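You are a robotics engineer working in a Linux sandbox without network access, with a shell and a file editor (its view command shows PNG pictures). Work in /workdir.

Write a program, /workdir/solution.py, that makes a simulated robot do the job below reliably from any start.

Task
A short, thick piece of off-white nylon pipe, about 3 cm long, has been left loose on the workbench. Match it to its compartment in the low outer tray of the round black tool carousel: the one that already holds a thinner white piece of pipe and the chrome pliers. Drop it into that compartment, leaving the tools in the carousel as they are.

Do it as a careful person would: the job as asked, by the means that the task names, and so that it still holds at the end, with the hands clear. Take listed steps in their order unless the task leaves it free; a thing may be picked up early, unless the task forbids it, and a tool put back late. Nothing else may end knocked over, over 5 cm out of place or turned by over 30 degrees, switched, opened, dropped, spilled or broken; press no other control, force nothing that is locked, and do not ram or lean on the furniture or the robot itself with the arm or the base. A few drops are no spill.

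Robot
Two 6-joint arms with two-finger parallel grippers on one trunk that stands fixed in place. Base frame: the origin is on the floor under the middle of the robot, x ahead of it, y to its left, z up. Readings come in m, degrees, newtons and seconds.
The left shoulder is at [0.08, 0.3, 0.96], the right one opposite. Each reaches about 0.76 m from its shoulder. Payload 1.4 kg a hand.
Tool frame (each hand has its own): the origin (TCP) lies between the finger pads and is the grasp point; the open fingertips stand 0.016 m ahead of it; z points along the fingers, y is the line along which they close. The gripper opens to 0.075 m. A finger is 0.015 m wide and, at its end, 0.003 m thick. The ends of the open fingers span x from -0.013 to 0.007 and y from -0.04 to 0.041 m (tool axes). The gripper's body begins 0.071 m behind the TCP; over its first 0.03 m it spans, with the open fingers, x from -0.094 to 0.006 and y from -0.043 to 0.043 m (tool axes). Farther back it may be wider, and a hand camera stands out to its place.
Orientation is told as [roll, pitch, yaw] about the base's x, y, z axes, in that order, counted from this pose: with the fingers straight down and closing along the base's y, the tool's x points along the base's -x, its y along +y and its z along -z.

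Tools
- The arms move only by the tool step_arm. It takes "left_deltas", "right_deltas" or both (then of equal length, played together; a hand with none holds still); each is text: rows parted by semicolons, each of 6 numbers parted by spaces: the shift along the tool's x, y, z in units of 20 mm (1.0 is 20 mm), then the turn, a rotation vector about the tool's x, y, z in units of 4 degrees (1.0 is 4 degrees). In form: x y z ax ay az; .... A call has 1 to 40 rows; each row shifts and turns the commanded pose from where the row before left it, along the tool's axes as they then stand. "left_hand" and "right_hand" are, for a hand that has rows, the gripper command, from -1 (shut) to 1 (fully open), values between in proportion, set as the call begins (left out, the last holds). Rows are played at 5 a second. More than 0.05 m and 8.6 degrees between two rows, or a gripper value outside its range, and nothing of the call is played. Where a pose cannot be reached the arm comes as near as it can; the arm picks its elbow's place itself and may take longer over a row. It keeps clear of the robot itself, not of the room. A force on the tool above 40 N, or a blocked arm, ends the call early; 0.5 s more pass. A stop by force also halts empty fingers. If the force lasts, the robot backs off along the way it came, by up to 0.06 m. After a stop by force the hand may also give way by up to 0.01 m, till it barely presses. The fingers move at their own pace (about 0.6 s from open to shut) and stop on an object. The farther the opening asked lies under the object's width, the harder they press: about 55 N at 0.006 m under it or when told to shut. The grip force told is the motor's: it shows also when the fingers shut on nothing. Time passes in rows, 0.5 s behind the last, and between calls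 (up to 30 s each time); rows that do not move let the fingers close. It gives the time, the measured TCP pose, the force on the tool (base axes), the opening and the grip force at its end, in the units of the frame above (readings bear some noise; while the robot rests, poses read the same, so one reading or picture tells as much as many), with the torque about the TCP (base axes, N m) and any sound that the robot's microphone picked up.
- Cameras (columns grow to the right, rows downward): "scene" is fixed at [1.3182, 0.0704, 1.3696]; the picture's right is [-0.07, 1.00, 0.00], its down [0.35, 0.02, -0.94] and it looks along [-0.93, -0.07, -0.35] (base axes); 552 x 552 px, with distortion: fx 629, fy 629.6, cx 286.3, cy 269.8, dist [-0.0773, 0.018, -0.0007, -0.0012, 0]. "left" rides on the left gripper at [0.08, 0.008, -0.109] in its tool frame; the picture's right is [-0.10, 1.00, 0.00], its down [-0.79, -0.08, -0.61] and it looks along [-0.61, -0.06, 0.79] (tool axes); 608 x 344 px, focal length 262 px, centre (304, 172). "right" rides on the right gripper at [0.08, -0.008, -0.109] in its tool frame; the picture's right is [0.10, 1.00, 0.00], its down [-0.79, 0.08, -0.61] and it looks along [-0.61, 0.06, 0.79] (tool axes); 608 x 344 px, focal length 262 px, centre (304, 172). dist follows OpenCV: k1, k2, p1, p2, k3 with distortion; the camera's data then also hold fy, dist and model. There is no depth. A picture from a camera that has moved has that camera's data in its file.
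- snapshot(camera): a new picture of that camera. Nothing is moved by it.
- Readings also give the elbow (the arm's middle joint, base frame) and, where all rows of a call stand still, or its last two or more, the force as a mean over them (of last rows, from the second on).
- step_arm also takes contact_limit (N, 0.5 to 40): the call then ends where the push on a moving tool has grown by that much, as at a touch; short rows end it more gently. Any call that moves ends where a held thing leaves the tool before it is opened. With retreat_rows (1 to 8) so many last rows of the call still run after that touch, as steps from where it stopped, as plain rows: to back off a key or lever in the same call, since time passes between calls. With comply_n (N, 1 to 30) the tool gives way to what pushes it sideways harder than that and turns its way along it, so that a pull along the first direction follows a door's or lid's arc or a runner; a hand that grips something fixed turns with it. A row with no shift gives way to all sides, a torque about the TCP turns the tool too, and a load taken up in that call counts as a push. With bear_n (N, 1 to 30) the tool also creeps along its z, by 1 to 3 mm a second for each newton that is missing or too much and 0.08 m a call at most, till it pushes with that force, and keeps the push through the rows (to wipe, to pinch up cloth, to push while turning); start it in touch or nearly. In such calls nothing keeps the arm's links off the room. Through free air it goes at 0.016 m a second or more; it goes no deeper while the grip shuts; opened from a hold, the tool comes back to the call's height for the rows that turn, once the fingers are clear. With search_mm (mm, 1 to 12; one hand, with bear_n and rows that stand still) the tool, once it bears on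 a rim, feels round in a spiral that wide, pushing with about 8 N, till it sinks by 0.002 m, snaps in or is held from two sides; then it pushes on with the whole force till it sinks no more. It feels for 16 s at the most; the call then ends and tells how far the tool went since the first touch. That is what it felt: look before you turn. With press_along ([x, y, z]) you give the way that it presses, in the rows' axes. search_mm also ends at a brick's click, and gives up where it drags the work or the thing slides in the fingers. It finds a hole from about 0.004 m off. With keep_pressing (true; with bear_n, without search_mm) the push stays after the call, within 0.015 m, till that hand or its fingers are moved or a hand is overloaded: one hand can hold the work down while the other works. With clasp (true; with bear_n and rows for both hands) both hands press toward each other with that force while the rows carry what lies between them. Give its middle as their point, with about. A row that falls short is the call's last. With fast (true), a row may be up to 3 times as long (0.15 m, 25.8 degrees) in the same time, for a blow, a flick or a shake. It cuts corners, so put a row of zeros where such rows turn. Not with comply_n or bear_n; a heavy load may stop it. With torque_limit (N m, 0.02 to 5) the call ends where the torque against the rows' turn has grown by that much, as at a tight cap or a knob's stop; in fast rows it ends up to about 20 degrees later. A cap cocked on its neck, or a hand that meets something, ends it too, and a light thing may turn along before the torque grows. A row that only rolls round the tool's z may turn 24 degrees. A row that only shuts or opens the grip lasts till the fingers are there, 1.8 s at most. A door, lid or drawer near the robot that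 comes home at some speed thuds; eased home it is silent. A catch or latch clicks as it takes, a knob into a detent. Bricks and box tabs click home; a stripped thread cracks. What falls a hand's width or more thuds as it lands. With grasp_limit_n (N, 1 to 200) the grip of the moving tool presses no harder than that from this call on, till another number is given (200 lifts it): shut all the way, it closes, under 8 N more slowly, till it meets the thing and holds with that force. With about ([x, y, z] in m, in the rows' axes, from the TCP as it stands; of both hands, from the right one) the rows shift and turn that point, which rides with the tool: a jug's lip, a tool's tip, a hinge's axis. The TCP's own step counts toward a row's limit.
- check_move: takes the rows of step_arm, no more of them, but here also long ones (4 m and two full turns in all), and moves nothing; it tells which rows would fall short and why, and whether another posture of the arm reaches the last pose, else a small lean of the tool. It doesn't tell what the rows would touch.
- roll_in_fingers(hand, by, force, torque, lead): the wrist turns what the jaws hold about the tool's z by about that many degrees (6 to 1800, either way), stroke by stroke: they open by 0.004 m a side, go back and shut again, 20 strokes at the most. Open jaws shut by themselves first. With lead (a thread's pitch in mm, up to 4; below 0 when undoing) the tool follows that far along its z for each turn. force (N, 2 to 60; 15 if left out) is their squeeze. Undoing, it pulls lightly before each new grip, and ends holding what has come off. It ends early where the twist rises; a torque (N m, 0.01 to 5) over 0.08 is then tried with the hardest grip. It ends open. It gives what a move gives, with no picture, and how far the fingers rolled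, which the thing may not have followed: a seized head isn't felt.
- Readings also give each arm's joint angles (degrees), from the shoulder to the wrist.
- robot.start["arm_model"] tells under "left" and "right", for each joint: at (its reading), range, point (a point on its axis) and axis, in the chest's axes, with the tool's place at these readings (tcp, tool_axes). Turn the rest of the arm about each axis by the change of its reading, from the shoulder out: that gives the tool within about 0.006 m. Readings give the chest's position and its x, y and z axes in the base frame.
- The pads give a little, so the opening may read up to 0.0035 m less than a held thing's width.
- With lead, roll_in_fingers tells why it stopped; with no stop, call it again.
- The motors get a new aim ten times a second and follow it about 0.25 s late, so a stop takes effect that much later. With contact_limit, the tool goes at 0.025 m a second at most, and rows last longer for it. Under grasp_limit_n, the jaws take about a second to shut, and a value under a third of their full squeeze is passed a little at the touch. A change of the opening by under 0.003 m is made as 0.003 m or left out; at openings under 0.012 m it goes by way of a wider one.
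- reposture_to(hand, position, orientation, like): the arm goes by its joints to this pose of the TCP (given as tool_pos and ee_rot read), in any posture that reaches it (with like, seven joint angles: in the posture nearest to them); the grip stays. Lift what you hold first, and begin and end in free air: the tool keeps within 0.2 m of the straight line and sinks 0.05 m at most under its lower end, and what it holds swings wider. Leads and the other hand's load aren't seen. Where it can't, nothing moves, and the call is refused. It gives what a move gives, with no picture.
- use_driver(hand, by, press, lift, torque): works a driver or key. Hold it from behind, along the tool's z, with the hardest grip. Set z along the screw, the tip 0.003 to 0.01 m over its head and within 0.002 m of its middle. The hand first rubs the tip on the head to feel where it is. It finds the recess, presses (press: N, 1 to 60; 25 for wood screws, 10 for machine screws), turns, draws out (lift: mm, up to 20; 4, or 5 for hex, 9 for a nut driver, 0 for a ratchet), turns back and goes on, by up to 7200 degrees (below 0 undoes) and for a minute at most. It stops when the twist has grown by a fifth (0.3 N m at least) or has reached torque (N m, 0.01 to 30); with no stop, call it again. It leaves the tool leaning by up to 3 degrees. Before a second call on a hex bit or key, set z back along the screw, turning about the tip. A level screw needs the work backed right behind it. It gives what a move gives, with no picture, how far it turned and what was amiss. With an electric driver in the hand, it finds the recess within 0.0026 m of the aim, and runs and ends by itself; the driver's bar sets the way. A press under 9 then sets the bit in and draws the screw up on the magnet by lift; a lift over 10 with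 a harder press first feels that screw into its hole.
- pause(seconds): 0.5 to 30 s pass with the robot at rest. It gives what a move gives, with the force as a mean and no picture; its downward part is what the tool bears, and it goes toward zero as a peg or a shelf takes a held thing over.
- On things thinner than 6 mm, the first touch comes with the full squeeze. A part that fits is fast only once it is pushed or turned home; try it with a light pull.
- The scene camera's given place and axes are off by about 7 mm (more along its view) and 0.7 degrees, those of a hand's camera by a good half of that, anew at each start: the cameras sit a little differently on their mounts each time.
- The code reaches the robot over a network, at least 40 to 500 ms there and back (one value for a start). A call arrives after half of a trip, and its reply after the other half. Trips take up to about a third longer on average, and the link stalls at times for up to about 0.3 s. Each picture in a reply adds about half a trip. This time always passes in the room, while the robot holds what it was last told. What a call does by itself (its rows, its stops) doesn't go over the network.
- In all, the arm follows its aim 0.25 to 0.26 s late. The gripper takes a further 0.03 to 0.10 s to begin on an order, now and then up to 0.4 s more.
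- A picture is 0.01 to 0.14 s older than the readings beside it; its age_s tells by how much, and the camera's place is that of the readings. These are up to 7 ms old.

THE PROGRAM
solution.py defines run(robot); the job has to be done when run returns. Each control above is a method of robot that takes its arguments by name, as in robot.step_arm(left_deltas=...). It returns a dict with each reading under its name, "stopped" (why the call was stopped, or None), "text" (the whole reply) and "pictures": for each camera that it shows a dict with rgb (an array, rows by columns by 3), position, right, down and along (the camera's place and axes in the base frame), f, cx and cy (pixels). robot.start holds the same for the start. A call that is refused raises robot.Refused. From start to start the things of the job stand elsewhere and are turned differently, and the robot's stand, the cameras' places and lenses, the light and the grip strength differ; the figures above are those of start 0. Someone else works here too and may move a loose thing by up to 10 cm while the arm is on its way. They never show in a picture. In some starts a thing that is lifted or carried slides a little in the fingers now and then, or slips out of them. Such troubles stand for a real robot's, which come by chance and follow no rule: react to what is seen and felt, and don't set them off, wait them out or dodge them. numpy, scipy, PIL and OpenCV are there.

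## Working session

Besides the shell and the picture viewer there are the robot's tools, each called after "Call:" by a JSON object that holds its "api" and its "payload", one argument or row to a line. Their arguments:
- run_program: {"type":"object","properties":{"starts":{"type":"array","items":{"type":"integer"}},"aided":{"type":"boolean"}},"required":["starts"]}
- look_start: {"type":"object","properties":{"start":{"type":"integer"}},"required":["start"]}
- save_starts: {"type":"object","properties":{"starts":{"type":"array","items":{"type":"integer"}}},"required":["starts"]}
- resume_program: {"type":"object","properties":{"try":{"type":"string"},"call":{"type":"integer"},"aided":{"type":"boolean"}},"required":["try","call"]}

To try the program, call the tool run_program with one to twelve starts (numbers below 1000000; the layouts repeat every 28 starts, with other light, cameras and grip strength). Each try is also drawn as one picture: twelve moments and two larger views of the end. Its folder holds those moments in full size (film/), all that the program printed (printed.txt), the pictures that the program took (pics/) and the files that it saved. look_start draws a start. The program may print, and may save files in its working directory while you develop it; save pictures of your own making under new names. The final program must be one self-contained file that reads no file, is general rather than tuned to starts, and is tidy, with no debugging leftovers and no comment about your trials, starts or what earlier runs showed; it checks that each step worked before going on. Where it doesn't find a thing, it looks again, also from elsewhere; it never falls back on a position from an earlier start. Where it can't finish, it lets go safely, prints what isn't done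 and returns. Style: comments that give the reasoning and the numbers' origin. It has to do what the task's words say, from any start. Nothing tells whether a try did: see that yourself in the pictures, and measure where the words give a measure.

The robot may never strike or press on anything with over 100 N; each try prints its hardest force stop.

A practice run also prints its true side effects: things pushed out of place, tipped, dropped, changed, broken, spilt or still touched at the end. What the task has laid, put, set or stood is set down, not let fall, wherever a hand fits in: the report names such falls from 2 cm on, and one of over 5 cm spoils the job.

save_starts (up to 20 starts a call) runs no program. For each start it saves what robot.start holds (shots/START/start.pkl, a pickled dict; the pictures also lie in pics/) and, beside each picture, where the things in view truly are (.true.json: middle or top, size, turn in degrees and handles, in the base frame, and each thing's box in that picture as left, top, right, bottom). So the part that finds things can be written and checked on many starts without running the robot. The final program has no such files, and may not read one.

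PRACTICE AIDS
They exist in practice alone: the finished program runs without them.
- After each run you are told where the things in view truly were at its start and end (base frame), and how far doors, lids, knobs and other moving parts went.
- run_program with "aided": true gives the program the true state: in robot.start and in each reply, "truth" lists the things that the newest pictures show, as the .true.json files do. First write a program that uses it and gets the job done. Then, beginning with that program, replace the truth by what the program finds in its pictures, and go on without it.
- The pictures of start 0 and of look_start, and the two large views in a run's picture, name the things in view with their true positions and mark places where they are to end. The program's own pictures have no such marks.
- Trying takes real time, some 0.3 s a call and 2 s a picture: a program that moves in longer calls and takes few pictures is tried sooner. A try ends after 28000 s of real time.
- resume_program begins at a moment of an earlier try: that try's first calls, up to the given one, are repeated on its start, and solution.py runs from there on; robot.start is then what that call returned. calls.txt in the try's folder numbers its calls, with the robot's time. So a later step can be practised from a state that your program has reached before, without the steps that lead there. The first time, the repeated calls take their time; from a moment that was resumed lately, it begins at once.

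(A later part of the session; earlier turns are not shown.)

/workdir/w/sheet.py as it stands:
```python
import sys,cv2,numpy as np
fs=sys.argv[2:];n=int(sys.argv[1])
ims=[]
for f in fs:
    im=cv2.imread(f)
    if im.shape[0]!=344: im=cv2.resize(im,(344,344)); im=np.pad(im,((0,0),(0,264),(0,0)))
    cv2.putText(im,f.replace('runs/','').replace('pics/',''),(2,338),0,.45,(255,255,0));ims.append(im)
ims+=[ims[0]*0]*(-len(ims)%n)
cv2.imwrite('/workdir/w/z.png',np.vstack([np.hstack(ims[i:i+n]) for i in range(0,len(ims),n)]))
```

Call:
{"api": "run_program", "payload": {
  "starts": [1031,20457,33333,48120,77001,123456,250013,404040,515151,678901,808080,999983]
}}

```text
start 1031: the program ran to its end; ended at 141 s after 59 calls; force stops 0; side effects: none; picture: runs/024_start1031/film.png
truly, at the start (base frame, m): thick nylon spacer middle [0.603, 0.063, 0.863], turned 110.0 degrees; carousel front pocket top [0.668, -0.107, 0.863], turned -145.0 degrees; thin nylon spacer middle [0.643, -0.084, 0.875], turned -90.0 degrees; chrome flat-nose pliers middle [0.663, -0.056, 0.939], turned -87.0 degrees; tray power lead middle [0.762, 0.305, 0.921], turned to 0.0 degrees (shut 0.0, open -25.0); steel probe middle [0.685, -0.074, 0.947], turned 117.0 degrees; flat-nose pliers handle middle [0.671, -0.056, 0.937], turned to -0.0 degrees (shut 0.0, open 28.0); notched glue spreader middle [0.717, 0.066, 0.899], turned -163.0 degrees; flat precision screwdriver middle [0.747, -0.126, 0.96], turned 115.0 degrees; round file middle [0.702, -0.055, 0.993], turned 115.0 degrees; wedge gauge middle [0.669, -0.003, 0.882], turned -65.0 degrees; rudder servo wheel middle [0.808, 0.343, 0.954], turned to 0.0 degrees (shut 0.0, open 45.0); steel parts dish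 middle [0.75, -0.53, 0.871], turned -90.0 degrees; tool carousel middle [0.75, -0.05, 0.894], turned to 0.0 degrees (shut 0.0, open 360.0); flux brush middle [0.728, 0.034, 0.969], turned 115.0 degrees; wooden dowel middle [0.735, 0.025, 0.962], turned 114.0 degrees
truly, at the end (base frame, m): thick nylon spacer middle [0.679, -0.116, 0.876], turned 100.0 degrees; carousel front pocket top [0.668, -0.107, 0.863], turned -145.0 degrees; vice screw bar middle [0.355, -0.62, 0.896], turned to 0.0 degrees (shut 0.0, open 200.0); vice jaw middle [0.43, -0.62, 0.92], slid to 0.0 (shut 0.0, open 0.08)
truly, parts that move: tray power lead turns from 0 (shut) to -25 (open) degrees: 0 at the start, 0 to 0 on the way, 0 at the end; flat-nose pliers handle turns from 0 (shut) to 28 (open) degrees: -0 at the start, -0 to -0 on the way, -0 at the end; rudder servo wheel turns from 0 (shut) to 45 (open) degrees: 0 at the start, 0 to 0 on the way, 0 at the end; tool carousel turns from 0 (shut) to 360 (open) degrees: 0 at the start, 0 to 0 on the way, 0 at the end; plane servo wheel turns from 0 (shut) to 45 (open) degrees: -0 at the start, -0 to -0 on the way, -0 at the end; vice jaw slides from 0 (shut) to 80 (open) mm: 0 at the start, 0 to 0 on the way, 0 at the end; vice screw bar turns from 0 (shut) to 200 (open) degrees: 0 at the start, 0 to 0 on the way, 0 at the end
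Trying again: the pipe is no longer under the hand.
Done: the thick pipe is in the compartment with the thin pipe and the pliers.

start 20457: the program ran to its end; ended at 75 s after 32 calls; force stops 0; side effects: none; picture: runs/024_start20457/film.png
truly, at the start (base frame, m): thick nylon spacer middle [0.361, 0.083, 0.863], turned 122.0 degrees; carousel front pocket top [0.568, -0.157, 0.863], turned -145.0 degrees; thin nylon spacer middle [0.543, -0.134, 0.875], turned -90.0 degrees; chrome flat-nose pliers middle [0.563, -0.106, 0.939], turned -87.0 degrees; steel probe middle [0.585, -0.124, 0.947], turned 117.0 degrees; flat-nose pliers handle middle [0.571, -0.106, 0.937], turned to -0.0 degrees (shut 0.0, open 28.0); tray power lead middle [0.662, 0.255, 0.921], turned to 0.0 degrees (shut 0.0, open -25.0); flat precision screwdriver middle [0.647, -0.176, 0.96], turned 115.0 degrees; round file middle [0.602, -0.105, 0.993], turned 115.0 degrees; wedge gauge middle [0.569, -0.053, 0.882], turned -65.0 degrees; rudder servo wheel middle [0.708, 0.293, 0.954], turned to 0.0 degrees (shut 0.0, open 45.0); tool carousel middle [0.65, -0.1, 0.894], turned to 0.0 degrees (shut 0.0, open 360.0); hull end cap middle [0.635, 0.55, 0.858], turned -90.0 degrees; cross precision screwdriver middle [0.705, -0.153, 0.96], turned 116.0 degrees; submarine drive tray middle [0.743, 0.362, 0.912], turned -90.0 degrees; notched glue spreader middle [0.617, 0.016, 0.899], turned -163.0 degrees
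truly, at the end (base frame, m): thick nylon spacer middle [0.577, -0.166, 0.876], turned 112.0 degrees; carousel front pocket top [0.568, -0.157, 0.863], turned -145.0 degrees; thin nylon spacer middle [0.543, -0.134, 0.875], turned -90.0 degrees; steel probe middle [0.585, -0.124, 0.947], turned 117.0 degrees; deck hatch plate middle [0.65, -0.41, 0.853], turned -90.0 degrees; chrome flat-nose pliers middle [0.563, -0.106, 0.939], turned -87.0 degrees; tray power lead middle [0.662, 0.255, 0.921], turned to 0.0 degrees (shut 0.0, open -25.0); flat-nose pliers handle middle [0.571, -0.106, 0.937], turned to -0.0 degrees (shut 0.0, open 28.0); flat precision screwdriver middle [0.647, -0.176, 0.96], turned 115.0 degrees; round file middle [0.602, -0.105, 0.993], turned 115.0 degrees; hull end cap middle [0.635, 0.55, 0.858], turned -90.0 degrees; rudder servo wheel middle [0.708, 0.293, 0.954], turned to 0.0 degrees (shut 0.0, open 45.0); steel parts dish middle [0.65, -0.58, 0.871], turned -90.0 degrees; plane servo wheel middle [0.732, 0.307, 0.953], turned to -0.0 degrees (shut 0.0, open 45.0); rudder push rod middle [0.746, 0.434, 0.959], slid to -0.0 (shut 0.0, open 0.007); submarine drive tray middle [0.743, 0.362, 0.912], turned -90.0 degrees
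truly, parts that move: flat-nose pliers handle turns from 0 (shut) to 28 (open) degrees: -0 at the start, -0 to -0 on the way, -0 at the end; tray power lead turns from 0 (shut) to -25 (open) degrees: 0 at the start, 0 to 0 on the way, 0 at the end; rudder servo wheel turns from 0 (shut) to 45 (open) degrees: 0 at the start, 0 to 0 on the way, 0 at the end; tool carousel turns from 0 (shut) to 360 (open) degrees: 0 at the start, 0 to 0 on the way, 0 at the end; rudder push rod slides from 0 (shut) to 7 (open) mm: -0 at the start, -0 to -0 on the way, -0 at the end; plane servo wheel turns from 0 (shut) to 45 (open) degrees: -0 at the start, -0 to -0 on the way, -0 at the end
Done: the thick pipe is in the compartment with the thin pipe and the pliers.

start 33333: the program ran to its end; ended at 70 s after 33 calls; force stops 0; side effects: none; picture: runs/024_start33333/film.png
truly, at the start (base frame, m): thick nylon spacer middle [0.444, 0.163, 0.863], turned 11.0 degrees; carousel front pocket top [0.568, -0.107, 0.863], turned -145.0 degrees; deck hatch plate middle [0.65, -0.36, 0.853], turned -90.0 degrees; tray power lead middle [0.662, 0.305, 0.921], turned to 0.0 degrees (shut 0.0, open -25.0); steel probe middle [0.585, -0.074, 0.947], turned 117.0 degrees; chrome flat-nose pliers middle [0.563, -0.056, 0.939], turned -87.0 degrees; flat-nose pliers handle middle [0.571, -0.056, 0.937], turned to -0.0 degrees (shut 0.0, open 28.0); flat precision screwdriver middle [0.647, -0.126, 0.96], turned 115.0 degrees; notched glue spreader middle [0.617, 0.066, 0.899], turned -163.0 degrees; round file middle [0.602, -0.055, 0.993], turned 115.0 degrees; steel parts dish middle [0.65, -0.53, 0.871], turned -90.0 degrees; thin hex key middle [0.722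, 0.223, 0.851], turned -90.0 degrees; wedge gauge middle [0.569, -0.003, 0.882], turned -65.0 degrees; vice screw bar middle [0.255, -0.62, 0.896], turned to 0.0 degrees (shut 0.0, open 200.0); small steel hex key middle [0.709, 0.167, 0.866], turned -54.0 degrees; mini tube cutter middle [0.642, 0.042, 0.875], turned -65.0 degrees
truly, at the end (base frame, m): thick nylon spacer middle [0.577, -0.116, 0.876], turned 4.0 degrees; carousel front pocket top [0.568, -0.107, 0.863], turned -145.0 degrees; vice jaw middle [0.33, -0.62, 0.92], slid to 0.0 (shut 0.0, open 0.08); vice screw bar middle [0.255, -0.62, 0.896], turned to 0.0 degrees (shut 0.0, open 200.0); tray power lead middle [0.662, 0.305, 0.921], turned to 0.0 degrees (shut 0.0, open -25.0); deck hatch plate middle [0.65, -0.36, 0.853], turned -90.0 degrees; rudder servo wheel middle [0.708, 0.343, 0.954], turned to 0.0 degrees (shut 0.0, open 45.0); steel parts dish middle [0.65, -0.53, 0.871], turned -90.0 degrees; thin nylon spacer middle [0.543, -0.084, 0.875], turned -90.0 degrees; steel probe middle [0.586, -0.074, 0.947], turned 117.0 degrees; plane servo wheel middle [0.732, 0.357, 0.953], turned to -0.0 degrees (shut 0.0, open 45.0); chrome flat-nose pliers middle [0.563, -0.056, 0.939], turned -87.0 degrees; flat-nose pliers handle middle [0.571, -0.056, 0.937], turned to -0.0 degrees (shut 0.0, open 28.0); flat precision screwdriver middle [0.647, -0.126, 0.96], turned 115.0 degrees; round file middle [0.602, -0.055, 0.993], turned 115.0 degrees; rudder push rod middle [0.746, 0.484, 0.959], slid to -0.0 (shut 0.0, open 0.007)
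truly, parts that move: tray power lead turns from 0 (shut) to -25 (open) degrees: 0 at the start, 0 to 0 on the way, 0 at the end; flat-nose pliers handle turns from 0 (shut) to 28 (open) degrees: -0 at the start, -0 to -0 on the way, -0 at the end; vice screw bar turns from 0 (shut) to 200 (open) degrees: 0 at the start, 0 to 0 on the way, 0 at the end; tool carousel turns from 0 (shut) to 360 (open) degrees: 0 at the start, 0 to 0 on the way, -0 at the end; rudder servo wheel turns from 0 (shut) to 45 (open) degrees: 0 at the start, 0 to 0 on the way, 0 at the end; plane servo wheel turns from 0 (shut) to 45 (open) degrees: -0 at the start, -0 to -0 on the way, -0 at the end; rudder push rod slides from 0 (shut) to 7 (open) mm: -0 at the start, -0 to -0 on the way, -0 at the end; vice jaw slides from 0 (shut) to 80 (open) mm: 0 at the start, 0 to 0 on the way, 0 at the end
Done: the thick pipe is in the compartment with the thin pipe and the pliers.

start 48120: the program ran to its end; ended at 72 s after 32 calls; force stops 0; side effects: none; picture: runs/024_start48120/film.png
truly, at the start (base frame, m): thick nylon spacer middle [0.378, 0.162, 0.863], turned 108.0 degrees; carousel front pocket top [0.568, -0.057, 0.863], turned -145.0 degrees; tray power lead middle [0.662, 0.355, 0.921], turned to 0.0 degrees (shut 0.0, open -25.0); notched glue spreader middle [0.617, 0.116, 0.899], turned -163.0 degrees; wedge gauge middle [0.569, 0.047, 0.882], turned -65.0 degrees; thin nylon spacer middle [0.543, -0.034, 0.875], turned -90.0 degrees; steel parts dish middle [0.65, -0.48, 0.871], turned -90.0 degrees; mini tube cutter middle [0.642, 0.092, 0.875], turned -65.0 degrees; flux brush middle [0.628, 0.084, 0.969], turned 115.0 degrees; thin hex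 key middle [0.722, 0.273, 0.851], turned -90.0 degrees; rudder servo wheel middle [0.708, 0.393, 0.954], turned to 0.0 degrees (shut 0.0, open 45.0); small steel hex key middle [0.709, 0.217, 0.866], turned -54.0 degrees; wooden dowel middle [0.635, 0.075, 0.962], turned 114.0 degrees; medium steel hex key middle [0.713, 0.216, 0.867], turned -54.0 degrees; steel probe middle [0.585, -0.024, 0.947], turned 117.0 degrees; brass nut middle [0.68, -0.491, 0.866], turned -21.0 degrees
truly, at the end (base frame, m): thick nylon spacer middle [0.578, -0.066, 0.876], turned 95.0 degrees; carousel front pocket top [0.568, -0.057, 0.863], turned -145.0 degrees; vice jaw middle [0.33, -0.57, 0.92], slid to 0.0 (shut 0.0, open 0.08); tray power lead middle [0.662, 0.355, 0.921], turned to 0.0 degrees (shut 0.0, open -25.0); deck hatch plate middle [0.65, -0.31, 0.853], turned -90.0 degrees; steel parts dish middle [0.65, -0.48, 0.871], turned -90.0 degrees; rudder servo wheel middle [0.708, 0.393, 0.954], turned to 0.0 degrees (shut 0.0, open 45.0); plane servo wheel middle [0.732, 0.407, 0.953], turned to -0.0 degrees (shut 0.0, open 45.0); notched glue spreader middle [0.617, 0.116, 0.899], turned -163.0 degrees; flux brush middle [0.628, 0.084, 0.969], turned 115.0 degrees; wedge gauge middle [0.569, 0.047, 0.882], turned -65.0 degrees; thin nylon spacer middle [0.543, -0.034, 0.875], turned -90.0 degrees; wooden dowel middle [0.635, 0.075, 0.962], turned 114.0 degrees; steel probe middle [0.585, -0.024, 0.947], turned 117.0 degrees; hull end cap middle [0.635, 0.65, 0.858], turned -90.0 degrees; submarine drive tray middle [0.743, 0.462, 0.912], turned -90.0 degrees
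truly, parts that move: tray power lead turns from 0 (shut) to -25 (open) degrees: 0 at the start, 0 to 0 on the way, 0 at the end; rudder servo wheel turns from 0 (shut) to 45 (open) degrees: 0 at the start, 0 to 0 on the way, 0 at the end; flat-nose pliers handle turns from 0 (shut) to 28 (open) degrees: -0 at the start, -0 to -0 on the way, -0 at the end; tool carousel turns from 0 (shut) to 360 (open) degrees: 0 at the start, 0 to 0 on the way, 0 at the end; plane servo wheel turns from 0 (shut) to 45 (open) degrees: -0 at the start, -0 to -0 on the way, -0 at the end; vice jaw slides from 0 (shut) to 80 (open) mm: 0 at the start, 0 to 0 on the way, 0 at the end
Done: the thick pipe is in the compartment with the thin pipe and the pliers.

start 77001: the program ran to its end; ended at 75 s after 33 calls; force stops 0; side effects: none; picture: runs/024_start77001/film.png
truly, at the start (base frame, m): thick nylon spacer middle [0.422, 0.197, 0.863], turned 178.0 degrees; carousel front pocket top [0.568, -0.107, 0.863], turned -145.0 degrees; thin nylon spacer middle [0.543, -0.084, 0.875], turned -90.0 degrees; tray power lead middle [0.662, 0.305, 0.921], turned to 0.0 degrees (shut 0.0, open -25.0); steel probe middle [0.585, -0.074, 0.947], turned 117.0 degrees; chrome flat-nose pliers middle [0.563, -0.056, 0.939], turned -87.0 degrees; flat-nose pliers handle middle [0.571, -0.056, 0.937], turned to -0.0 degrees (shut 0.0, open 28.0); flat precision screwdriver middle [0.647, -0.126, 0.96], turned 115.0 degrees; rudder servo wheel middle [0.708, 0.343, 0.954], turned to 0.0 degrees (shut 0.0, open 45.0); round file middle [0.602, -0.055, 0.993], turned 115.0 degrees; thin hex key middle [0.722, 0.223, 0.851], turned -90.0 degrees; steel parts dish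 middle [0.65, -0.53, 0.871], turned -90.0 degrees; wedge gauge middle [0.569, -0.003, 0.882], turned -65.0 degrees; plane servo wheel middle [0.732, 0.357, 0.953], turned to -0.0 degrees (shut 0.0, open 45.0); small steel hex key middle [0.709, 0.167, 0.866], turned -54.0 degrees; tool carousel middle [0.65, -0.05, 0.894], turned to 0.0 degrees (shut 0.0, open 360.0)
truly, at the end (base frame, m): thick nylon spacer middle [0.578, -0.118, 0.876], turned 166.0 degrees; carousel front pocket top [0.568, -0.107, 0.863], turned -145.0 degrees; vice jaw middle [0.33, -0.62, 0.92], slid to 0.0 (shut 0.0, open 0.08); tray power lead middle [0.662, 0.305, 0.921], turned to 0.0 degrees (shut 0.0, open -25.0); deck hatch plate middle [0.65, -0.36, 0.853], turned -90.0 degrees; rudder servo wheel middle [0.708, 0.343, 0.954], turned to 0.0 degrees (shut 0.0, open 45.0); thin nylon spacer middle [0.543, -0.084, 0.875], turned -90.0 degrees; steel parts dish middle [0.65, -0.53, 0.871], turned -90.0 degrees; steel probe middle [0.585, -0.074, 0.947], turned 117.0 degrees; chrome flat-nose pliers middle [0.563, -0.056, 0.939], turned -87.0 degrees; flat-nose pliers handle middle [0.571, -0.056, 0.937], turned to -0.0 degrees (shut 0.0, open 28.0); plane servo wheel middle [0.732, 0.357, 0.953], turned to -0.0 degrees (shut 0.0, open 45.0); hull end cap middle [0.635, 0.6, 0.858], turned -90.0 degrees; flat precision screwdriver middle [0.647, -0.126, 0.96], turned 115.0 degrees; round file middle [0.602, -0.055, 0.993], turned 115.0 degrees; rudder push rod middle [0.746, 0.484, 0.959], slid to -0.0 (shut 0.0, open 0.007)
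truly, parts that move: tray power lead turns from 0 (shut) to -25 (open) degrees: 0 at the start, 0 to 0 on the way, 0 at the end; flat-nose pliers handle turns from 0 (shut) to 28 (open) degrees: -0 at the start, -0 to -0 on the way, -0 at the end; rudder servo wheel turns from 0 (shut) to 45 (open) degrees: 0 at the start, 0 to 0 on the way, 0 at the end; plane servo wheel turns from 0 (shut) to 45 (open) degrees: -0 at the start, -0 to -0 on the way, -0 at the end; tool carousel turns from 0 (shut) to 360 (open) degrees: 0 at the start, 0 to 0 on the way, -0 at the end; rudder push rod slides from 0 (shut) to 7 (open) mm: -0 at the start, -0 to -0 on the way, -0 at the end; vice jaw slides from 0 (shut) to 80 (open) mm: 0 at the start, 0 to 0 on the way, 0 at the end
Done: the thick pipe is in the compartment with the thin pipe and the pliers.

start 123456: the program ran to its end; ended at 72 s after 32 calls; force stops 0; side effects: none; picture: runs/024_start123456/film.png
truly, at the start (base frame, m): thick nylon spacer middle [0.506, 0.059, 0.863], turned 65.0 degrees; carousel front pocket top [0.668, -0.057, 0.863], turned -145.0 degrees; vice screw bar middle [0.355, -0.57, 0.896], turned to 0.0 degrees (shut 0.0, open 200.0); vice jaw middle [0.43, -0.57, 0.92], slid to 0.0 (shut 0.0, open 0.08); deck hatch plate middle [0.75, -0.31, 0.853], turned -90.0 degrees; thin nylon spacer middle [0.643, -0.034, 0.875], turned -90.0 degrees; notched glue spreader middle [0.717, 0.116, 0.899], turned -163.0 degrees; steel parts dish middle [0.75, -0.48, 0.871], turned -90.0 degrees; chrome flat-nose pliers middle [0.663, -0.006, 0.939], turned -87.0 degrees; steel probe middle [0.685, -0.024, 0.947], turned 117.0 degrees; mini tube cutter middle [0.742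, 0.092, 0.875], turned -65.0 degrees; flat-nose pliers handle middle [0.671, -0.006, 0.937], turned to -0.0 degrees (shut 0.0, open 28.0); flux brush middle [0.728, 0.084, 0.969], turned 115.0 degrees; wooden dowel middle [0.735, 0.075, 0.962], turned 114.0 degrees; flat precision screwdriver middle [0.747, -0.076, 0.96], turned 115.0 degrees; round file middle [0.702, -0.005, 0.993], turned 115.0 degrees
truly, at the end (base frame, m): thick nylon spacer middle [0.678, -0.067, 0.876], turned 67.0 degrees; carousel front pocket top [0.668, -0.057, 0.863], turned -145.0 degrees; vice screw bar middle [0.355, -0.57, 0.896], turned to 0.0 degrees (shut 0.0, open 200.0); vice jaw middle [0.43, -0.57, 0.92], slid to 0.0 (shut 0.0, open 0.08); tray power lead middle [0.762, 0.355, 0.921], turned to 0.0 degrees (shut 0.0, open -25.0)
truly, parts that move: vice screw bar turns from 0 (shut) to 200 (open) degrees: 0 at the start, 0 to 0 on the way, 0 at the end; vice jaw slides from 0 (shut) to 80 (open) mm: 0 at the start, 0 to 0 on the way, 0 at the end; flat-nose pliers handle turns from 0 (shut) to 28 (open) degrees: -0 at the start, -0 to -0 on the way, -0 at the end; tray power lead turns from 0 (shut) to -25 (open) degrees: 0 at the start, 0 to 0 on the way, 0 at the end; tool carousel turns from 0 (shut) to 360 (open) degrees: 0 at the start, 0 to 0 on the way, 0 at the end
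Done: the thick pipe is in the compartment with the thin pipe and the pliers.

start 250013: the program ran to its end; ended at 80 s after 34 calls; force stops 0; side effects: none; picture: runs/024_start250013/film.png
truly, at the start (base frame, m): thick nylon spacer middle [0.422, 0.197, 0.863], turned 178.0 degrees; deck hatch plate middle [0.65, -0.36, 0.853], turned -90.0 degrees; tray power lead middle [0.662, 0.305, 0.921], turned to 0.0 degrees (shut 0.0, open -25.0); steel probe middle [0.585, -0.074, 0.947], turned 117.0 degrees; chrome flat-nose pliers middle [0.563, -0.056, 0.939], turned -87.0 degrees; flat-nose pliers handle middle [0.571, -0.056, 0.937], turned to -0.0 degrees (shut 0.0, open 28.0); flat precision screwdriver middle [0.647, -0.126, 0.96], turned 115.0 degrees; rudder servo wheel middle [0.708, 0.343, 0.954], turned to 0.0 degrees (shut 0.0, open 45.0); notched glue spreader middle [0.617, 0.066, 0.899], turned -163.0 degrees; vice jaw middle [0.33, -0.62, 0.92], slid to 0.0 (shut 0.0, open 0.08); round file middle [0.602, -0.055, 0.993], turned 115.0 degrees; steel parts dish middle [0.65, -0.53, 0.871], turned -90.0 degrees; wedge gauge middle [0.569, -0.003, 0.882], turned -65.0 degrees; plane servo wheel middle [0.732, 0.357, 0.953], turned to -0.0 degrees (shut 0.0, open 45.0); vice screw bar middle [0.255, -0.62, 0.896], turned to 0.0 degrees (shut 0.0, open 200.0); mini tube cutter middle [0.642, 0.042, 0.875], turned -65.0 degrees
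truly, at the end (base frame, m): thick nylon spacer middle [0.579, -0.118, 0.876], turned 165.0 degrees; carousel front pocket top [0.568, -0.107, 0.863], turned -145.0 degrees; vice jaw middle [0.33, -0.62, 0.92], slid to 0.0 (shut 0.0, open 0.08); tray power lead middle [0.662, 0.305, 0.921], turned to 0.0 degrees (shut 0.0, open -25.0); deck hatch plate middle [0.65, -0.36, 0.853], turned -90.0 degrees; rudder servo wheel middle [0.708, 0.343, 0.954], turned to 0.0 degrees (shut 0.0, open 45.0); steel parts dish middle [0.65, -0.53, 0.871], turned -90.0 degrees; thin nylon spacer middle [0.543, -0.084, 0.875], turned -90.0 degrees; steel probe middle [0.585, -0.074, 0.947], turned 117.0 degrees; chrome flat-nose pliers middle [0.563, -0.056, 0.939], turned -87.0 degrees; plane servo wheel middle [0.732, 0.357, 0.953], turned to -0.0 degrees (shut 0.0, open 45.0); flat-nose pliers handle middle [0.571, -0.056, 0.937], turned to -0.0 degrees (shut 0.0, open 28.0); round file middle [0.602, -0.055, 0.993], turned 115.0 degrees; submarine drive tray middle [0.743, 0.412, 0.912], turned -90.0 degrees; rudder push rod middle [0.746, 0.484, 0.959], slid to -0.0 (shut 0.0, open 0.007); notched glue spreader middle [0.617, 0.066, 0.899], turned -163.0 degrees
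truly, parts that move: tray power lead turns from 0 (shut) to -25 (open) degrees: 0 at the start, 0 to 0 on the way, 0 at the end; flat-nose pliers handle turns from 0 (shut) to 28 (open) degrees: -0 at the start, -0 to -0 on the way, -0 at the end; rudder servo wheel turns from 0 (shut) to 45 (open) degrees: 0 at the start, 0 to 0 on the way, 0 at the end; vice jaw slides from 0 (shut) to 80 (open) mm: 0 at the start, 0 to 0 on the way, 0 at the end; plane servo wheel turns from 0 (shut) to 45 (open) degrees: -0 at the start, -0 to -0 on the way, -0 at the end; vice screw bar turns from 0 (shut) to 200 (open) degrees: 0 at the start, 0 to 0 on the way, 0 at the end; tool carousel turns from 0 (shut) to 360 (open) degrees: 0 at the start, 0 to 0 on the way, 0 at the end; rudder push rod slides from 0 (shut) to 7 (open) mm: -0 at the start, -0 to -0 on the way, -0 at the end
Done: the thick pipe is in the compartment with the thin pipe and the pliers.

start 404040: the program ran to its end; ended at 83 s after 33 calls; force stops 0; side effects: none; picture: runs/024_start404040/film.png
truly, at the start (base frame, m): thick nylon spacer middle [0.608, 0.103, 0.863], turned 41.0 degrees; deck hatch plate middle [0.75, -0.36, 0.853], turned -90.0 degrees; chrome flat-nose pliers middle [0.663, -0.056, 0.939], turned -87.0 degrees; tray power lead middle [0.762, 0.305, 0.921], turned to 0.0 degrees (shut 0.0, open -25.0); steel probe middle [0.685, -0.074, 0.947], turned 117.0 degrees; flat precision screwdriver middle [0.747, -0.126, 0.96], turned 115.0 degrees; notched glue spreader middle [0.717, 0.066, 0.899], turned -163.0 degrees; round file middle [0.702, -0.055, 0.993], turned 115.0 degrees; steel parts dish middle [0.75, -0.53, 0.871], turned -90.0 degrees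; mini tube cutter middle [0.742, 0.042, 0.875], turned -65.0 degrees; tool carousel middle [0.75, -0.05, 0.894], turned to 0.0 degrees (shut 0.0, open 360.0); flux brush middle [0.728, 0.034, 0.969], turned 115.0 degrees; thin hex key middle [0.822, 0.223, 0.851], turned -90.0 degrees; wooden dowel middle [0.735, 0.025, 0.962], turned 114.0 degrees; small steel hex key middle [0.809, 0.167, 0.866], turned -54.0 degrees; medium steel hex key middle [0.813, 0.166, 0.867], turned -54.0 degrees
truly, at the end (base frame, m): thick nylon spacer middle [0.677, -0.118, 0.876], turned 46.0 degrees; vice screw bar middle [0.355, -0.62, 0.896], turned to 0.0 degrees (shut 0.0, open 200.0); vice jaw middle [0.43, -0.62, 0.92], slid to 0.0 (shut 0.0, open 0.08)
truly, parts that move: tray power lead turns from 0 (shut) to -25 (open) degrees: 0 at the start, 0 to 0 on the way, 0 at the end; tool carousel turns from 0 (shut) to 360 (open) degrees: 0 at the start, 0 to 0 on the way, 0 at the end; flat-nose pliers handle turns from 0 (shut) to 28 (open) degrees: -0 at the start, -0 to -0 on the way, -0 at the end; rudder servo wheel turns from 0 (shut) to 45 (open) degrees: 0 at the start, 0 to 0 on the way, 0 at the end; vice screw bar turns from 0 (shut) to 200 (open) degrees: 0 at the start, 0 to 0 on the way, 0 at the end; vice jaw slides from 0 (shut) to 80 (open) mm: 0 at the start, 0 to 0 on the way, 0 at the end
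Done: the thick pipe is in the compartment with the thin pipe and the pliers.

start 515151: the program ran to its end; ended at 69 s after 34 calls; force stops 0; side effects: none; picture: runs/024_start515151/film.png
truly, at the start (base frame, m): thick nylon spacer middle [0.514, 0.04, 0.863], turned 32.0 degrees; carousel front pocket top [0.668, -0.107, 0.863], turned -145.0 degrees; thin nylon spacer middle [0.643, -0.084, 0.875], turned -90.0 degrees; chrome flat-nose pliers middle [0.663, -0.056, 0.939], turned -87.0 degrees; steel probe middle [0.685, -0.074, 0.947], turned 117.0 degrees; flat-nose pliers handle middle [0.671, -0.056, 0.937], turned to -0.0 degrees (shut 0.0, open 28.0); flat precision screwdriver middle [0.747, -0.126, 0.96], turned 115.0 degrees; round file middle [0.702, -0.055, 0.993], turned 115.0 degrees; steel parts dish middle [0.75, -0.53, 0.871], turned -90.0 degrees; flux brush middle [0.728, 0.034, 0.969], turned 115.0 degrees; tool carousel middle [0.75, -0.05, 0.894], turned to 0.0 degrees (shut 0.0, open 360.0); wooden dowel middle [0.735, 0.025, 0.962], turned 114.0 degrees
truly, at the end (base frame, m): thick nylon spacer middle [0.678, -0.117, 0.876], turned 36.0 degrees; carousel front pocket top [0.668, -0.107, 0.863], turned -145.0 degrees; vice screw bar middle [0.355, -0.62, 0.896], turned to 0.0 degrees (shut 0.0, open 200.0); vice jaw middle [0.43, -0.62, 0.92], slid to 0.0 (shut 0.0, open 0.08)
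truly, parts that move: flat-nose pliers handle turns from 0 (shut) to 28 (open) degrees: -0 at the start, -0 to -0 on the way, -0 at the end; tool carousel turns from 0 (shut) to 360 (open) degrees: 0 at the start, 0 to 0 on the way, -0 at the end; tray power lead turns from 0 (shut) to -25 (open) degrees: 0 at the start, 0 to 0 on the way, 0 at the end; vice screw bar turns from 0 (shut) to 200 (open) degrees: 0 at the start, 0 to 0 on the way, 0 at the end; vice jaw slides from 0 (shut) to 80 (open) mm: 0 at the start, 0 to 0 on the way, 0 at the end
Done: the thick pipe is in the compartment with the thin pipe and the pliers.

start 678901: the program ran to its end; ended at 77 s after 33 calls; force stops 0; side effects: none; picture: runs/024_start678901/film.png
truly, at the start (base frame, m): thick nylon spacer middle [0.444, 0.163, 0.863], turned 11.0 degrees; carousel front pocket top [0.568, -0.107, 0.863], turned -145.0 degrees; deck hatch plate middle [0.65, -0.36, 0.853], turned -90.0 degrees; thin nylon spacer middle [0.543, -0.084, 0.875], turned -90.0 degrees; steel probe middle [0.585, -0.074, 0.947], turned 117.0 degrees; chrome flat-nose pliers middle [0.563, -0.056, 0.939], turned -87.0 degrees; flat-nose pliers handle middle [0.571, -0.056, 0.937], turned to -0.0 degrees (shut 0.0, open 28.0); flat precision screwdriver middle [0.647, -0.126, 0.96], turned 115.0 degrees; notched glue spreader middle [0.617, 0.066, 0.899], turned -163.0 degrees; round file middle [0.602, -0.055, 0.993], turned 115.0 degrees; steel parts dish middle [0.65, -0.53, 0.871], turned -90.0 degrees; thin hex key middle [0.722, 0.223, 0.851], turned -90.0 degrees; wedge gauge middle [0.569, -0.003, 0.882], turned -65.0 degrees; small steel hex key middle [0.709, 0.167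, 0.866], turned -54.0 degrees; mini tube cutter middle [0.642, 0.042, 0.875], turned -65.0 degrees; medium steel hex key middle [0.713, 0.166, 0.867], turned -54.0 degrees
truly, at the end (base frame, m): thick nylon spacer middle [0.578, -0.115, 0.876], turned 5.0 degrees; carousel front pocket top [0.568, -0.107, 0.863], turned -145.0 degrees; vice jaw middle [0.33, -0.62, 0.92], slid to 0.0 (shut 0.0, open 0.08); tray power lead middle [0.662, 0.305, 0.921], turned to 0.0 degrees (shut 0.0, open -25.0); deck hatch plate middle [0.65, -0.36, 0.853], turned -90.0 degrees; rudder servo wheel middle [0.708, 0.343, 0.954], turned to 0.0 degrees (shut 0.0, open 45.0); steel parts dish middle [0.65, -0.53, 0.871], turned -90.0 degrees; thin nylon spacer middle [0.543, -0.084, 0.875], turned -90.0 degrees; steel probe middle [0.585, -0.074, 0.947], turned 117.0 degrees; chrome flat-nose pliers middle [0.563, -0.056, 0.939], turned -87.0 degrees; flat-nose pliers handle middle [0.571, -0.056, 0.937], turned to -0.0 degrees (shut 0.0, open 28.0); plane servo wheel middle [0.732, 0.357, 0.953], turned to -0.0 degrees (shut 0.0, open 45.0); flat precision screwdriver middle [0.647, -0.126, 0.96], turned 115.0 degrees; round file middle [0.602, -0.055, 0.993], turned 115.0 degrees; submarine drive tray middle [0.743, 0.412, 0.912], turned -90.0 degrees; rudder push rod middle [0.746, 0.484, 0.959], slid to -0.0 (shut 0.0, open 0.007)
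truly, parts that move: flat-nose pliers handle turns from 0 (shut) to 28 (open) degrees: -0 at the start, -0 to -0 on the way, -0 at the end; tool carousel turns from 0 (shut) to 360 (open) degrees: 0 at the start, 0 to 0 on the way, 0 at the end; tray power lead turns from 0 (shut) to -25 (open) degrees: 0 at the start, 0 to 0 on the way, 0 at the end; rudder servo wheel turns from 0 (shut) to 45 (open) degrees: 0 at the start, 0 to 0 on the way, 0 at the end; plane servo wheel turns from 0 (shut) to 45 (open) degrees: -0 at the start, -0 to -0 on the way, -0 at the end; rudder push rod slides from 0 (shut) to 7 (open) mm: -0 at the start, -0 to -0 on the way, -0 at the end; vice jaw slides from 0 (shut) to 80 (open) mm: 0 at the start, 0 to 0 on the way, 0 at the end
Done: the thick pipe is in the compartment with the thin pipe and the pliers.

start 808080: the program ran to its end; ended at 133 s after 60 calls; force stops 0; side effects: none; picture: runs/024_start808080/film.png
truly, at the start (base frame, m): thick nylon spacer middle [0.608, 0.103, 0.863], turned 41.0 degrees; carousel front pocket top [0.668, -0.107, 0.863], turned -145.0 degrees; thin nylon spacer middle [0.643, -0.084, 0.875], turned -90.0 degrees; chrome flat-nose pliers middle [0.663, -0.056, 0.939], turned -87.0 degrees; tray power lead middle [0.762, 0.305, 0.921], turned to 0.0 degrees (shut 0.0, open -25.0); steel probe middle [0.685, -0.074, 0.947], turned 117.0 degrees; flat-nose pliers handle middle [0.671, -0.056, 0.937], turned to -0.0 degrees (shut 0.0, open 28.0); flat precision screwdriver middle [0.747, -0.126, 0.96], turned 115.0 degrees; notched glue spreader middle [0.717, 0.066, 0.899], turned -163.0 degrees; round file middle [0.702, -0.055, 0.993], turned 115.0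 degrees; wedge gauge middle [0.669, -0.003, 0.882], turned -65.0 degrees; rudder servo wheel middle [0.808, 0.343, 0.954], turned to 0.0 degrees (shut 0.0, open 45.0); steel parts dish middle [0.75, -0.53, 0.871], turned -90.0 degrees; tool carousel middle [0.75, -0.05, 0.894], turned to 0.0 degrees (shut 0.0, open 360.0); flux brush middle [0.728, 0.034, 0.969], turned 115.0 degrees; wooden dowel middle [0.735, 0.025, 0.962], turned 114.0 degrees
truly, at the end (base frame, m): thick nylon spacer middle [0.678, -0.116, 0.876], turned 32.0 degrees; carousel front pocket top [0.668, -0.107, 0.863], turned -145.0 degrees; vice screw bar middle [0.355, -0.62, 0.896], turned to 0.0 degrees (shut 0.0, open 200.0); vice jaw middle [0.43, -0.62, 0.92], slid to 0.0 (shut 0.0, open 0.08); tray power lead middle [0.762, 0.305, 0.921], turned to 0.0 degrees (shut 0.0, open -25.0)
truly, parts that move: tray power lead turns from 0 (shut) to -25 (open) degrees: 0 at the start, 0 to 0 on the way, 0 at the end; flat-nose pliers handle turns from 0 (shut) to 28 (open) degrees: -0 at the start, -0 to -0 on the way, -0 at the end; rudder servo wheel turns from 0 (shut) to 45 (open) degrees: 0 at the start, 0 to 0 on the way, 0 at the end; tool carousel turns from 0 (shut) to 360 (open) degrees: 0 at the start, 0 to 0 on the way, 0 at the end; plane servo wheel turns from 0 (shut) to 45 (open) degrees: -0 at the start, -0 to -0 on the way, -0 at the end; vice jaw slides from 0 (shut) to 80 (open) mm: 0 at the start, 0 to 0 on the way, 0 at the end; vice screw bar turns from 0 (shut) to 200 (open) degrees: 0 at the start, 0 to 0 on the way, 0 at the end
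Trying again: the pipe is no longer under the hand.
Done: the thick pipe is in the compartment with the thin pipe and the pliers.

start 999983: the program ran to its end; ended at 44 s after 28 calls; force stops 0; side effects: none; picture: runs/024_start999983/film.png
truly, at the start (base frame, m): thick nylon spacer middle [0.554, 0.182, 0.863], turned 14.0 degrees; carousel front pocket top [0.568, -0.107, 0.863], turned -145.0 degrees; thin nylon spacer middle [0.543, -0.084, 0.875], turned -90.0 degrees; deck hatch plate middle [0.65, -0.36, 0.853], turned -90.0 degrees; tray power lead middle [0.662, 0.305, 0.921], turned to 0.0 degrees (shut 0.0, open -25.0); steel probe middle [0.585, -0.074, 0.947], turned 117.0 degrees; chrome flat-nose pliers middle [0.563, -0.056, 0.939], turned -87.0 degrees; flat-nose pliers handle middle [0.571, -0.056, 0.937], turned to -0.0 degrees (shut 0.0, open 28.0); flat precision screwdriver middle [0.647, -0.126, 0.96], turned 115.0 degrees; notched glue spreader middle [0.617, 0.066, 0.899], turned -163.0 degrees; rudder servo wheel middle [0.708, 0.343, 0.954], turned to 0.0 degrees (shut 0.0, open 45.0); round file middle [0.602, -0.055, 0.993], turned 115.0 degrees; thin hex key middle [0.722, 0.223, 0.851], turned -90.0 degrees; steel parts dish middle [0.65, -0.53, 0.871], turned -90.0 degrees; small steel hex key middle [0.709, 0.167, 0.866], turned -54.0 degrees; tool carousel middle [0.65, -0.05, 0.894], turned to 0.0 degrees (shut 0.0, open 360.0)
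truly, at the end (base frame, m): thick nylon spacer middle [0.554, 0.182, 0.863], turned 14.0 degrees; carousel front pocket top [0.568, -0.107, 0.863], turned -145.0 degrees; notched glue spreader middle [0.617, 0.066, 0.899], turned -163.0 degrees; flux brush middle [0.628, 0.034, 0.969], turned 115.0 degrees; mini tube cutter middle [0.642, 0.042, 0.875], turned -65.0 degrees; wedge gauge middle [0.569, -0.003, 0.882], turned -65.0 degrees; wooden dowel middle [0.635, 0.025, 0.962], turned 114.0 degrees; steel scriber middle [0.663, 0.033, 0.961], turned 114.0 degrees; tray power lead middle [0.662, 0.305, 0.921], turned to 0.0 degrees (shut 0.0, open -25.0); small steel hex key middle [0.709, 0.167, 0.866], turned -54.0 degrees; detail brush middle [0.632, -0.004, 0.997], turned 115.0 degrees; medium steel hex key middle [0.713, 0.166, 0.867], turned -54.0 degrees; hex key holder middle [0.728, 0.161, 0.857], turned -54.0 degrees; tiny steel hex key middle [0.728, 0.139, 0.857], turned -54.0 degrees; large steel hex key middle [0.718, 0.164, 0.865], turned -54.0 degrees; chrome flat-nose pliers middle [0.563, -0.056, 0.939], turned -87.0 degrees
truly, parts that move: tray power lead turns from 0 (shut) to -25 (open) degrees: 0 at the start, 0 to 0 on the way, 0 at the end; flat-nose pliers handle turns from 0 (shut) to 28 (open) degrees: -0 at the start, -0 to -0 on the way, -0 at the end; rudder servo wheel turns from 0 (shut) to 45 (open) degrees: 0 at the start, 0 to 0 on the way, 0 at the end; tool carousel turns from 0 (shut) to 360 (open) degrees: 0 at the start, 0 to 0 on the way, 0 at the end
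Trying again: the pipe is no longer under the hand.
Trying again: the right arm was stopped: stopped in row 8 (right hand): the force on the tool changed by as much as was asked; the commanded pose now lies on the row's line, as far along as the tool got.
Trying again: the right arm was stopped: stopped in row 3 (right hand): the force on the tool changed by as much as was asked; the commanded pose now lies on the row's line, as far along as the tool got.
Trying again: row 6 steps farther than a row can; nothing moved.
Trying again: row 6 steps farther than a row can; nothing moved.
Trying again: row 6 steps farther than a row can; nothing moved.
Trying again: row 6 steps farther than a row can; nothing moved.
Trying again: row 6 steps farther than a row can; nothing moved.
Trying again: row 6 steps farther than a row can; nothing moved.
Trying again: row 6 steps farther than a row can; nothing moved.
Not done: the thick pipe does not show in its compartment; too much has gone wrong.
The hands are not parked: row 6 steps farther than a row can; nothing moved.
```

View /workdir/runs/024_start999983/film.png

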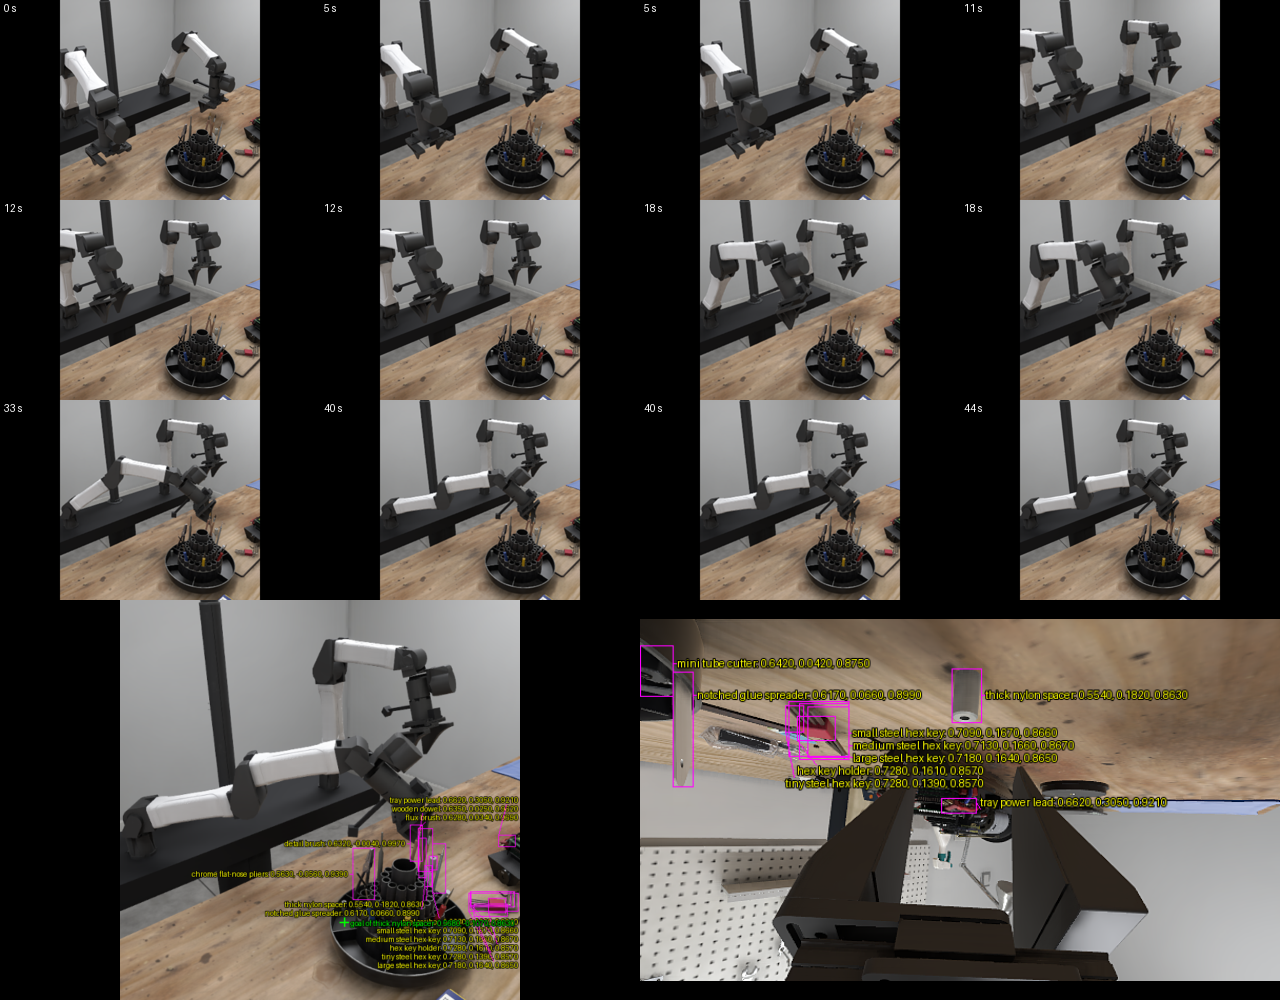

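```bash
cd /workdir && cat runs/024_start999983/calls.txt | tr '\n' ';'; ls runs/024_start999983/pics/*.png | xargs -n1 basename | tr '\n' ' '; python w/sheet.py 3 $(ls runs/024_start999983/pics/*.png | tail -9); cat w/dev.py; cat runs/024_start999983/pics/$(ls runs/024_start999983/pics | grep json | tail -1)
```

```text
1 2.4 s step_arm;2 2.6 s snapshot;3 5.2 s step_arm;4 5.4 s snapshot;5 8.3 s step_arm;6 10.8 s step_arm;7 11.0 s snapshot;8 11.6 s snapshot;9 12.2 s snapshot;10 15.6 s step_arm;11 18.3 s step_arm;12 18.5 s snapshot;13 21.4 s step_arm;14 21.6 s snapshot;15 33.3 s step_arm;16 33.5 s snapshot;17 36.6 s step_arm;18 36.8 s snapshot;19 40.2 s step_arm;20 41.9 s step_arm;000_left.png 000_right.png 000_scene.png 002_left.png 005_right.png 009_left.png 010_right.png 011_scene.png 015_right.png 017_right.png 020_right.png 022_right.png import glob,pickle,json,sys,time
src=''.join(open(f).read() for f in sorted(glob.glob('/workdir/src/*.py')))
open('/workdir/w/_all.py','w').write(src)
exec(compile(src,'/workdir/w/_all.py','exec'))
np.set_printoptions(precision=3,suppress=True,linewidth=200)
def mounts(S):
    return {h:Mount(S['pictures'][h],Pose(np.array(S[h+'_tool_pos']),tool_rotation(S[h+'_ee_rot']))) for h in ('left','right')}
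def truth(i):
    T={}
    for c in ['scene','left','right']:
        for t in json.load(open(f'/workdir/shots/{i%28}/pics/000_{c}.true.json'))['things']: T.setdefault(t['name'],t)
    if 'tool carousel' in T: c=np.array(T['tool carousel']['centre'])
    else: c=np.array(T['carousel front pocket']['top'])+[.082,.057,0]
    p=np.array(T['thick nylon spacer']['centre']);p[2]=.8635
    return p,at_height(c.round(2),RIM_Z)
def old_map(s,sel=None):
    L=pickle.load(open(f'/workdir/runs/005_start{s}/log.pkl','rb'));M=mounts(L[0]);B=BenchMap()
    for i,r in enumerate(L):
        if sel and i not in sel: continue
        for h,p in r['pictures'].items():
            if h=='scene' and i: continue
            v=B.add(View(h,p,M.get(h),r.get(h+'_width')));v.i=i;v.first=v.error.copy()
    return B,M
def views(run,where=''):
    L=pickle.load(open(f'/workdir/runs/{run}/log.pkl','rb'));M=mounts(L[0][2]);W={};out=[]
    import copy
    for n,(name,k,r,w) in enumerate(L):
        for h in M:
            if h+'_width' in r: W[h]=r[h+'_width']
        if where not in w: continue
        for h,(e,mp) in r.get('errs',{}).items():
            m=None
            if h in M: m=copy.copy(M[h]);m.pos=mp;m.refine=lambda v:None
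            v=View(h,r['pictures'][h],m,W.get(h));v.place(e);v.n=n;v.where=w;v.run=run
            t=[t for t in (r.get('truth') or []) if t.get('name')=='thick nylon spacer'];v.truth=t[0] if t else None
            out.append(v)
    return out
def rim_of(run):
    l=[l for l in open(f'/workdir/runs/{run}/log.txt') if 'fit_rim [' in l][1]
    return np.array(eval(l.split('fit_rim')[1]))/1000
def px(v,p):
    u=(p-v.pos)@v.rot@v.lens.T;return u[...,:2]/u[...,2:]
def crop(v,p,w,h,z,pts=(),tag=''):
    c=px(v,p).round();im=cv2.resize(cv2.getRectSubPix(v.rgb,(w,h),tuple(map(float,c))),None,fx=z,fy=z,interpolation=cv2.INTER_CUBIC)[:,:,::-1].copy()
    for q in pts: cv2.circle(im,tuple(((px(v,q)-c+[w/2,h/2])*z).astype(int).tolist()),1,(0,0,255),-1)
    im=im[::-1,::-1].copy();cv2.putText(im,tag,(2,12),0,.45,(0,255,0));return im
def sheet(T,n):
    T=T+[T[0]*0]*(-len(T)%n);cv2.imwrite('/workdir/w/z.png',np.vstack([np.hstack(T[i:i+n]) for i in range(0,len(T),n)]))
def rings(p):
    a=unit(np.cross(p.axis,[.3,.5,.8]));b=np.cross(p.axis,a)
    return [p.centre+s*p.axis*.0135+.008*(a*np.cos(t)+b*np.sin(t)) for s in(1,-1) for t in np.arange(0,6.28,.52)]
def replay(run,upto=999,verbose=True):
    L=pickle.load(open(f'/workdir/runs/{run}/log.pkl','rb'));S=L[0][2];M=mounts(S);W={}
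    B=BenchMap({h:Arm(h,S) for h in M})
    f=lambda e:np.r_[np.degrees(e[:3]),e[3:]*1000].round(1)
    for n,(name,k,r,w) in enumerate(L[:upto]):
        for h in M:
            if h+'_width' in r: W[h]=r[h+'_width']
        for h in r.get('errs',{}):
            v=View(h,r['pictures'][h],M.get(h),W.get(h));v.n=n;v.where=w
            v.pred=B.error_at(h,v.read) if B.views else np.zeros(6)
            B.add(v);v.nl=[len(p[0]) for (a,b),p in B.links.items() if a==len(B.views)-1];v.first=v.error.copy()
            if verbose: print(n,h,w[-20:],f(v.error),'innov',f(v.error-v.pred),v.nl)
    return B
{"position": [0.4483, 0.0776, 0.9282], "right": [-0.7251, 0.6884, 0.0172], "down": [-0.0038, -0.0289, 0.9996], "along": [0.6886, 0.7247, 0.0236], "f": 261.6, "cx": 304.0, "cy": 172.0, "age_s": 0.044}
```

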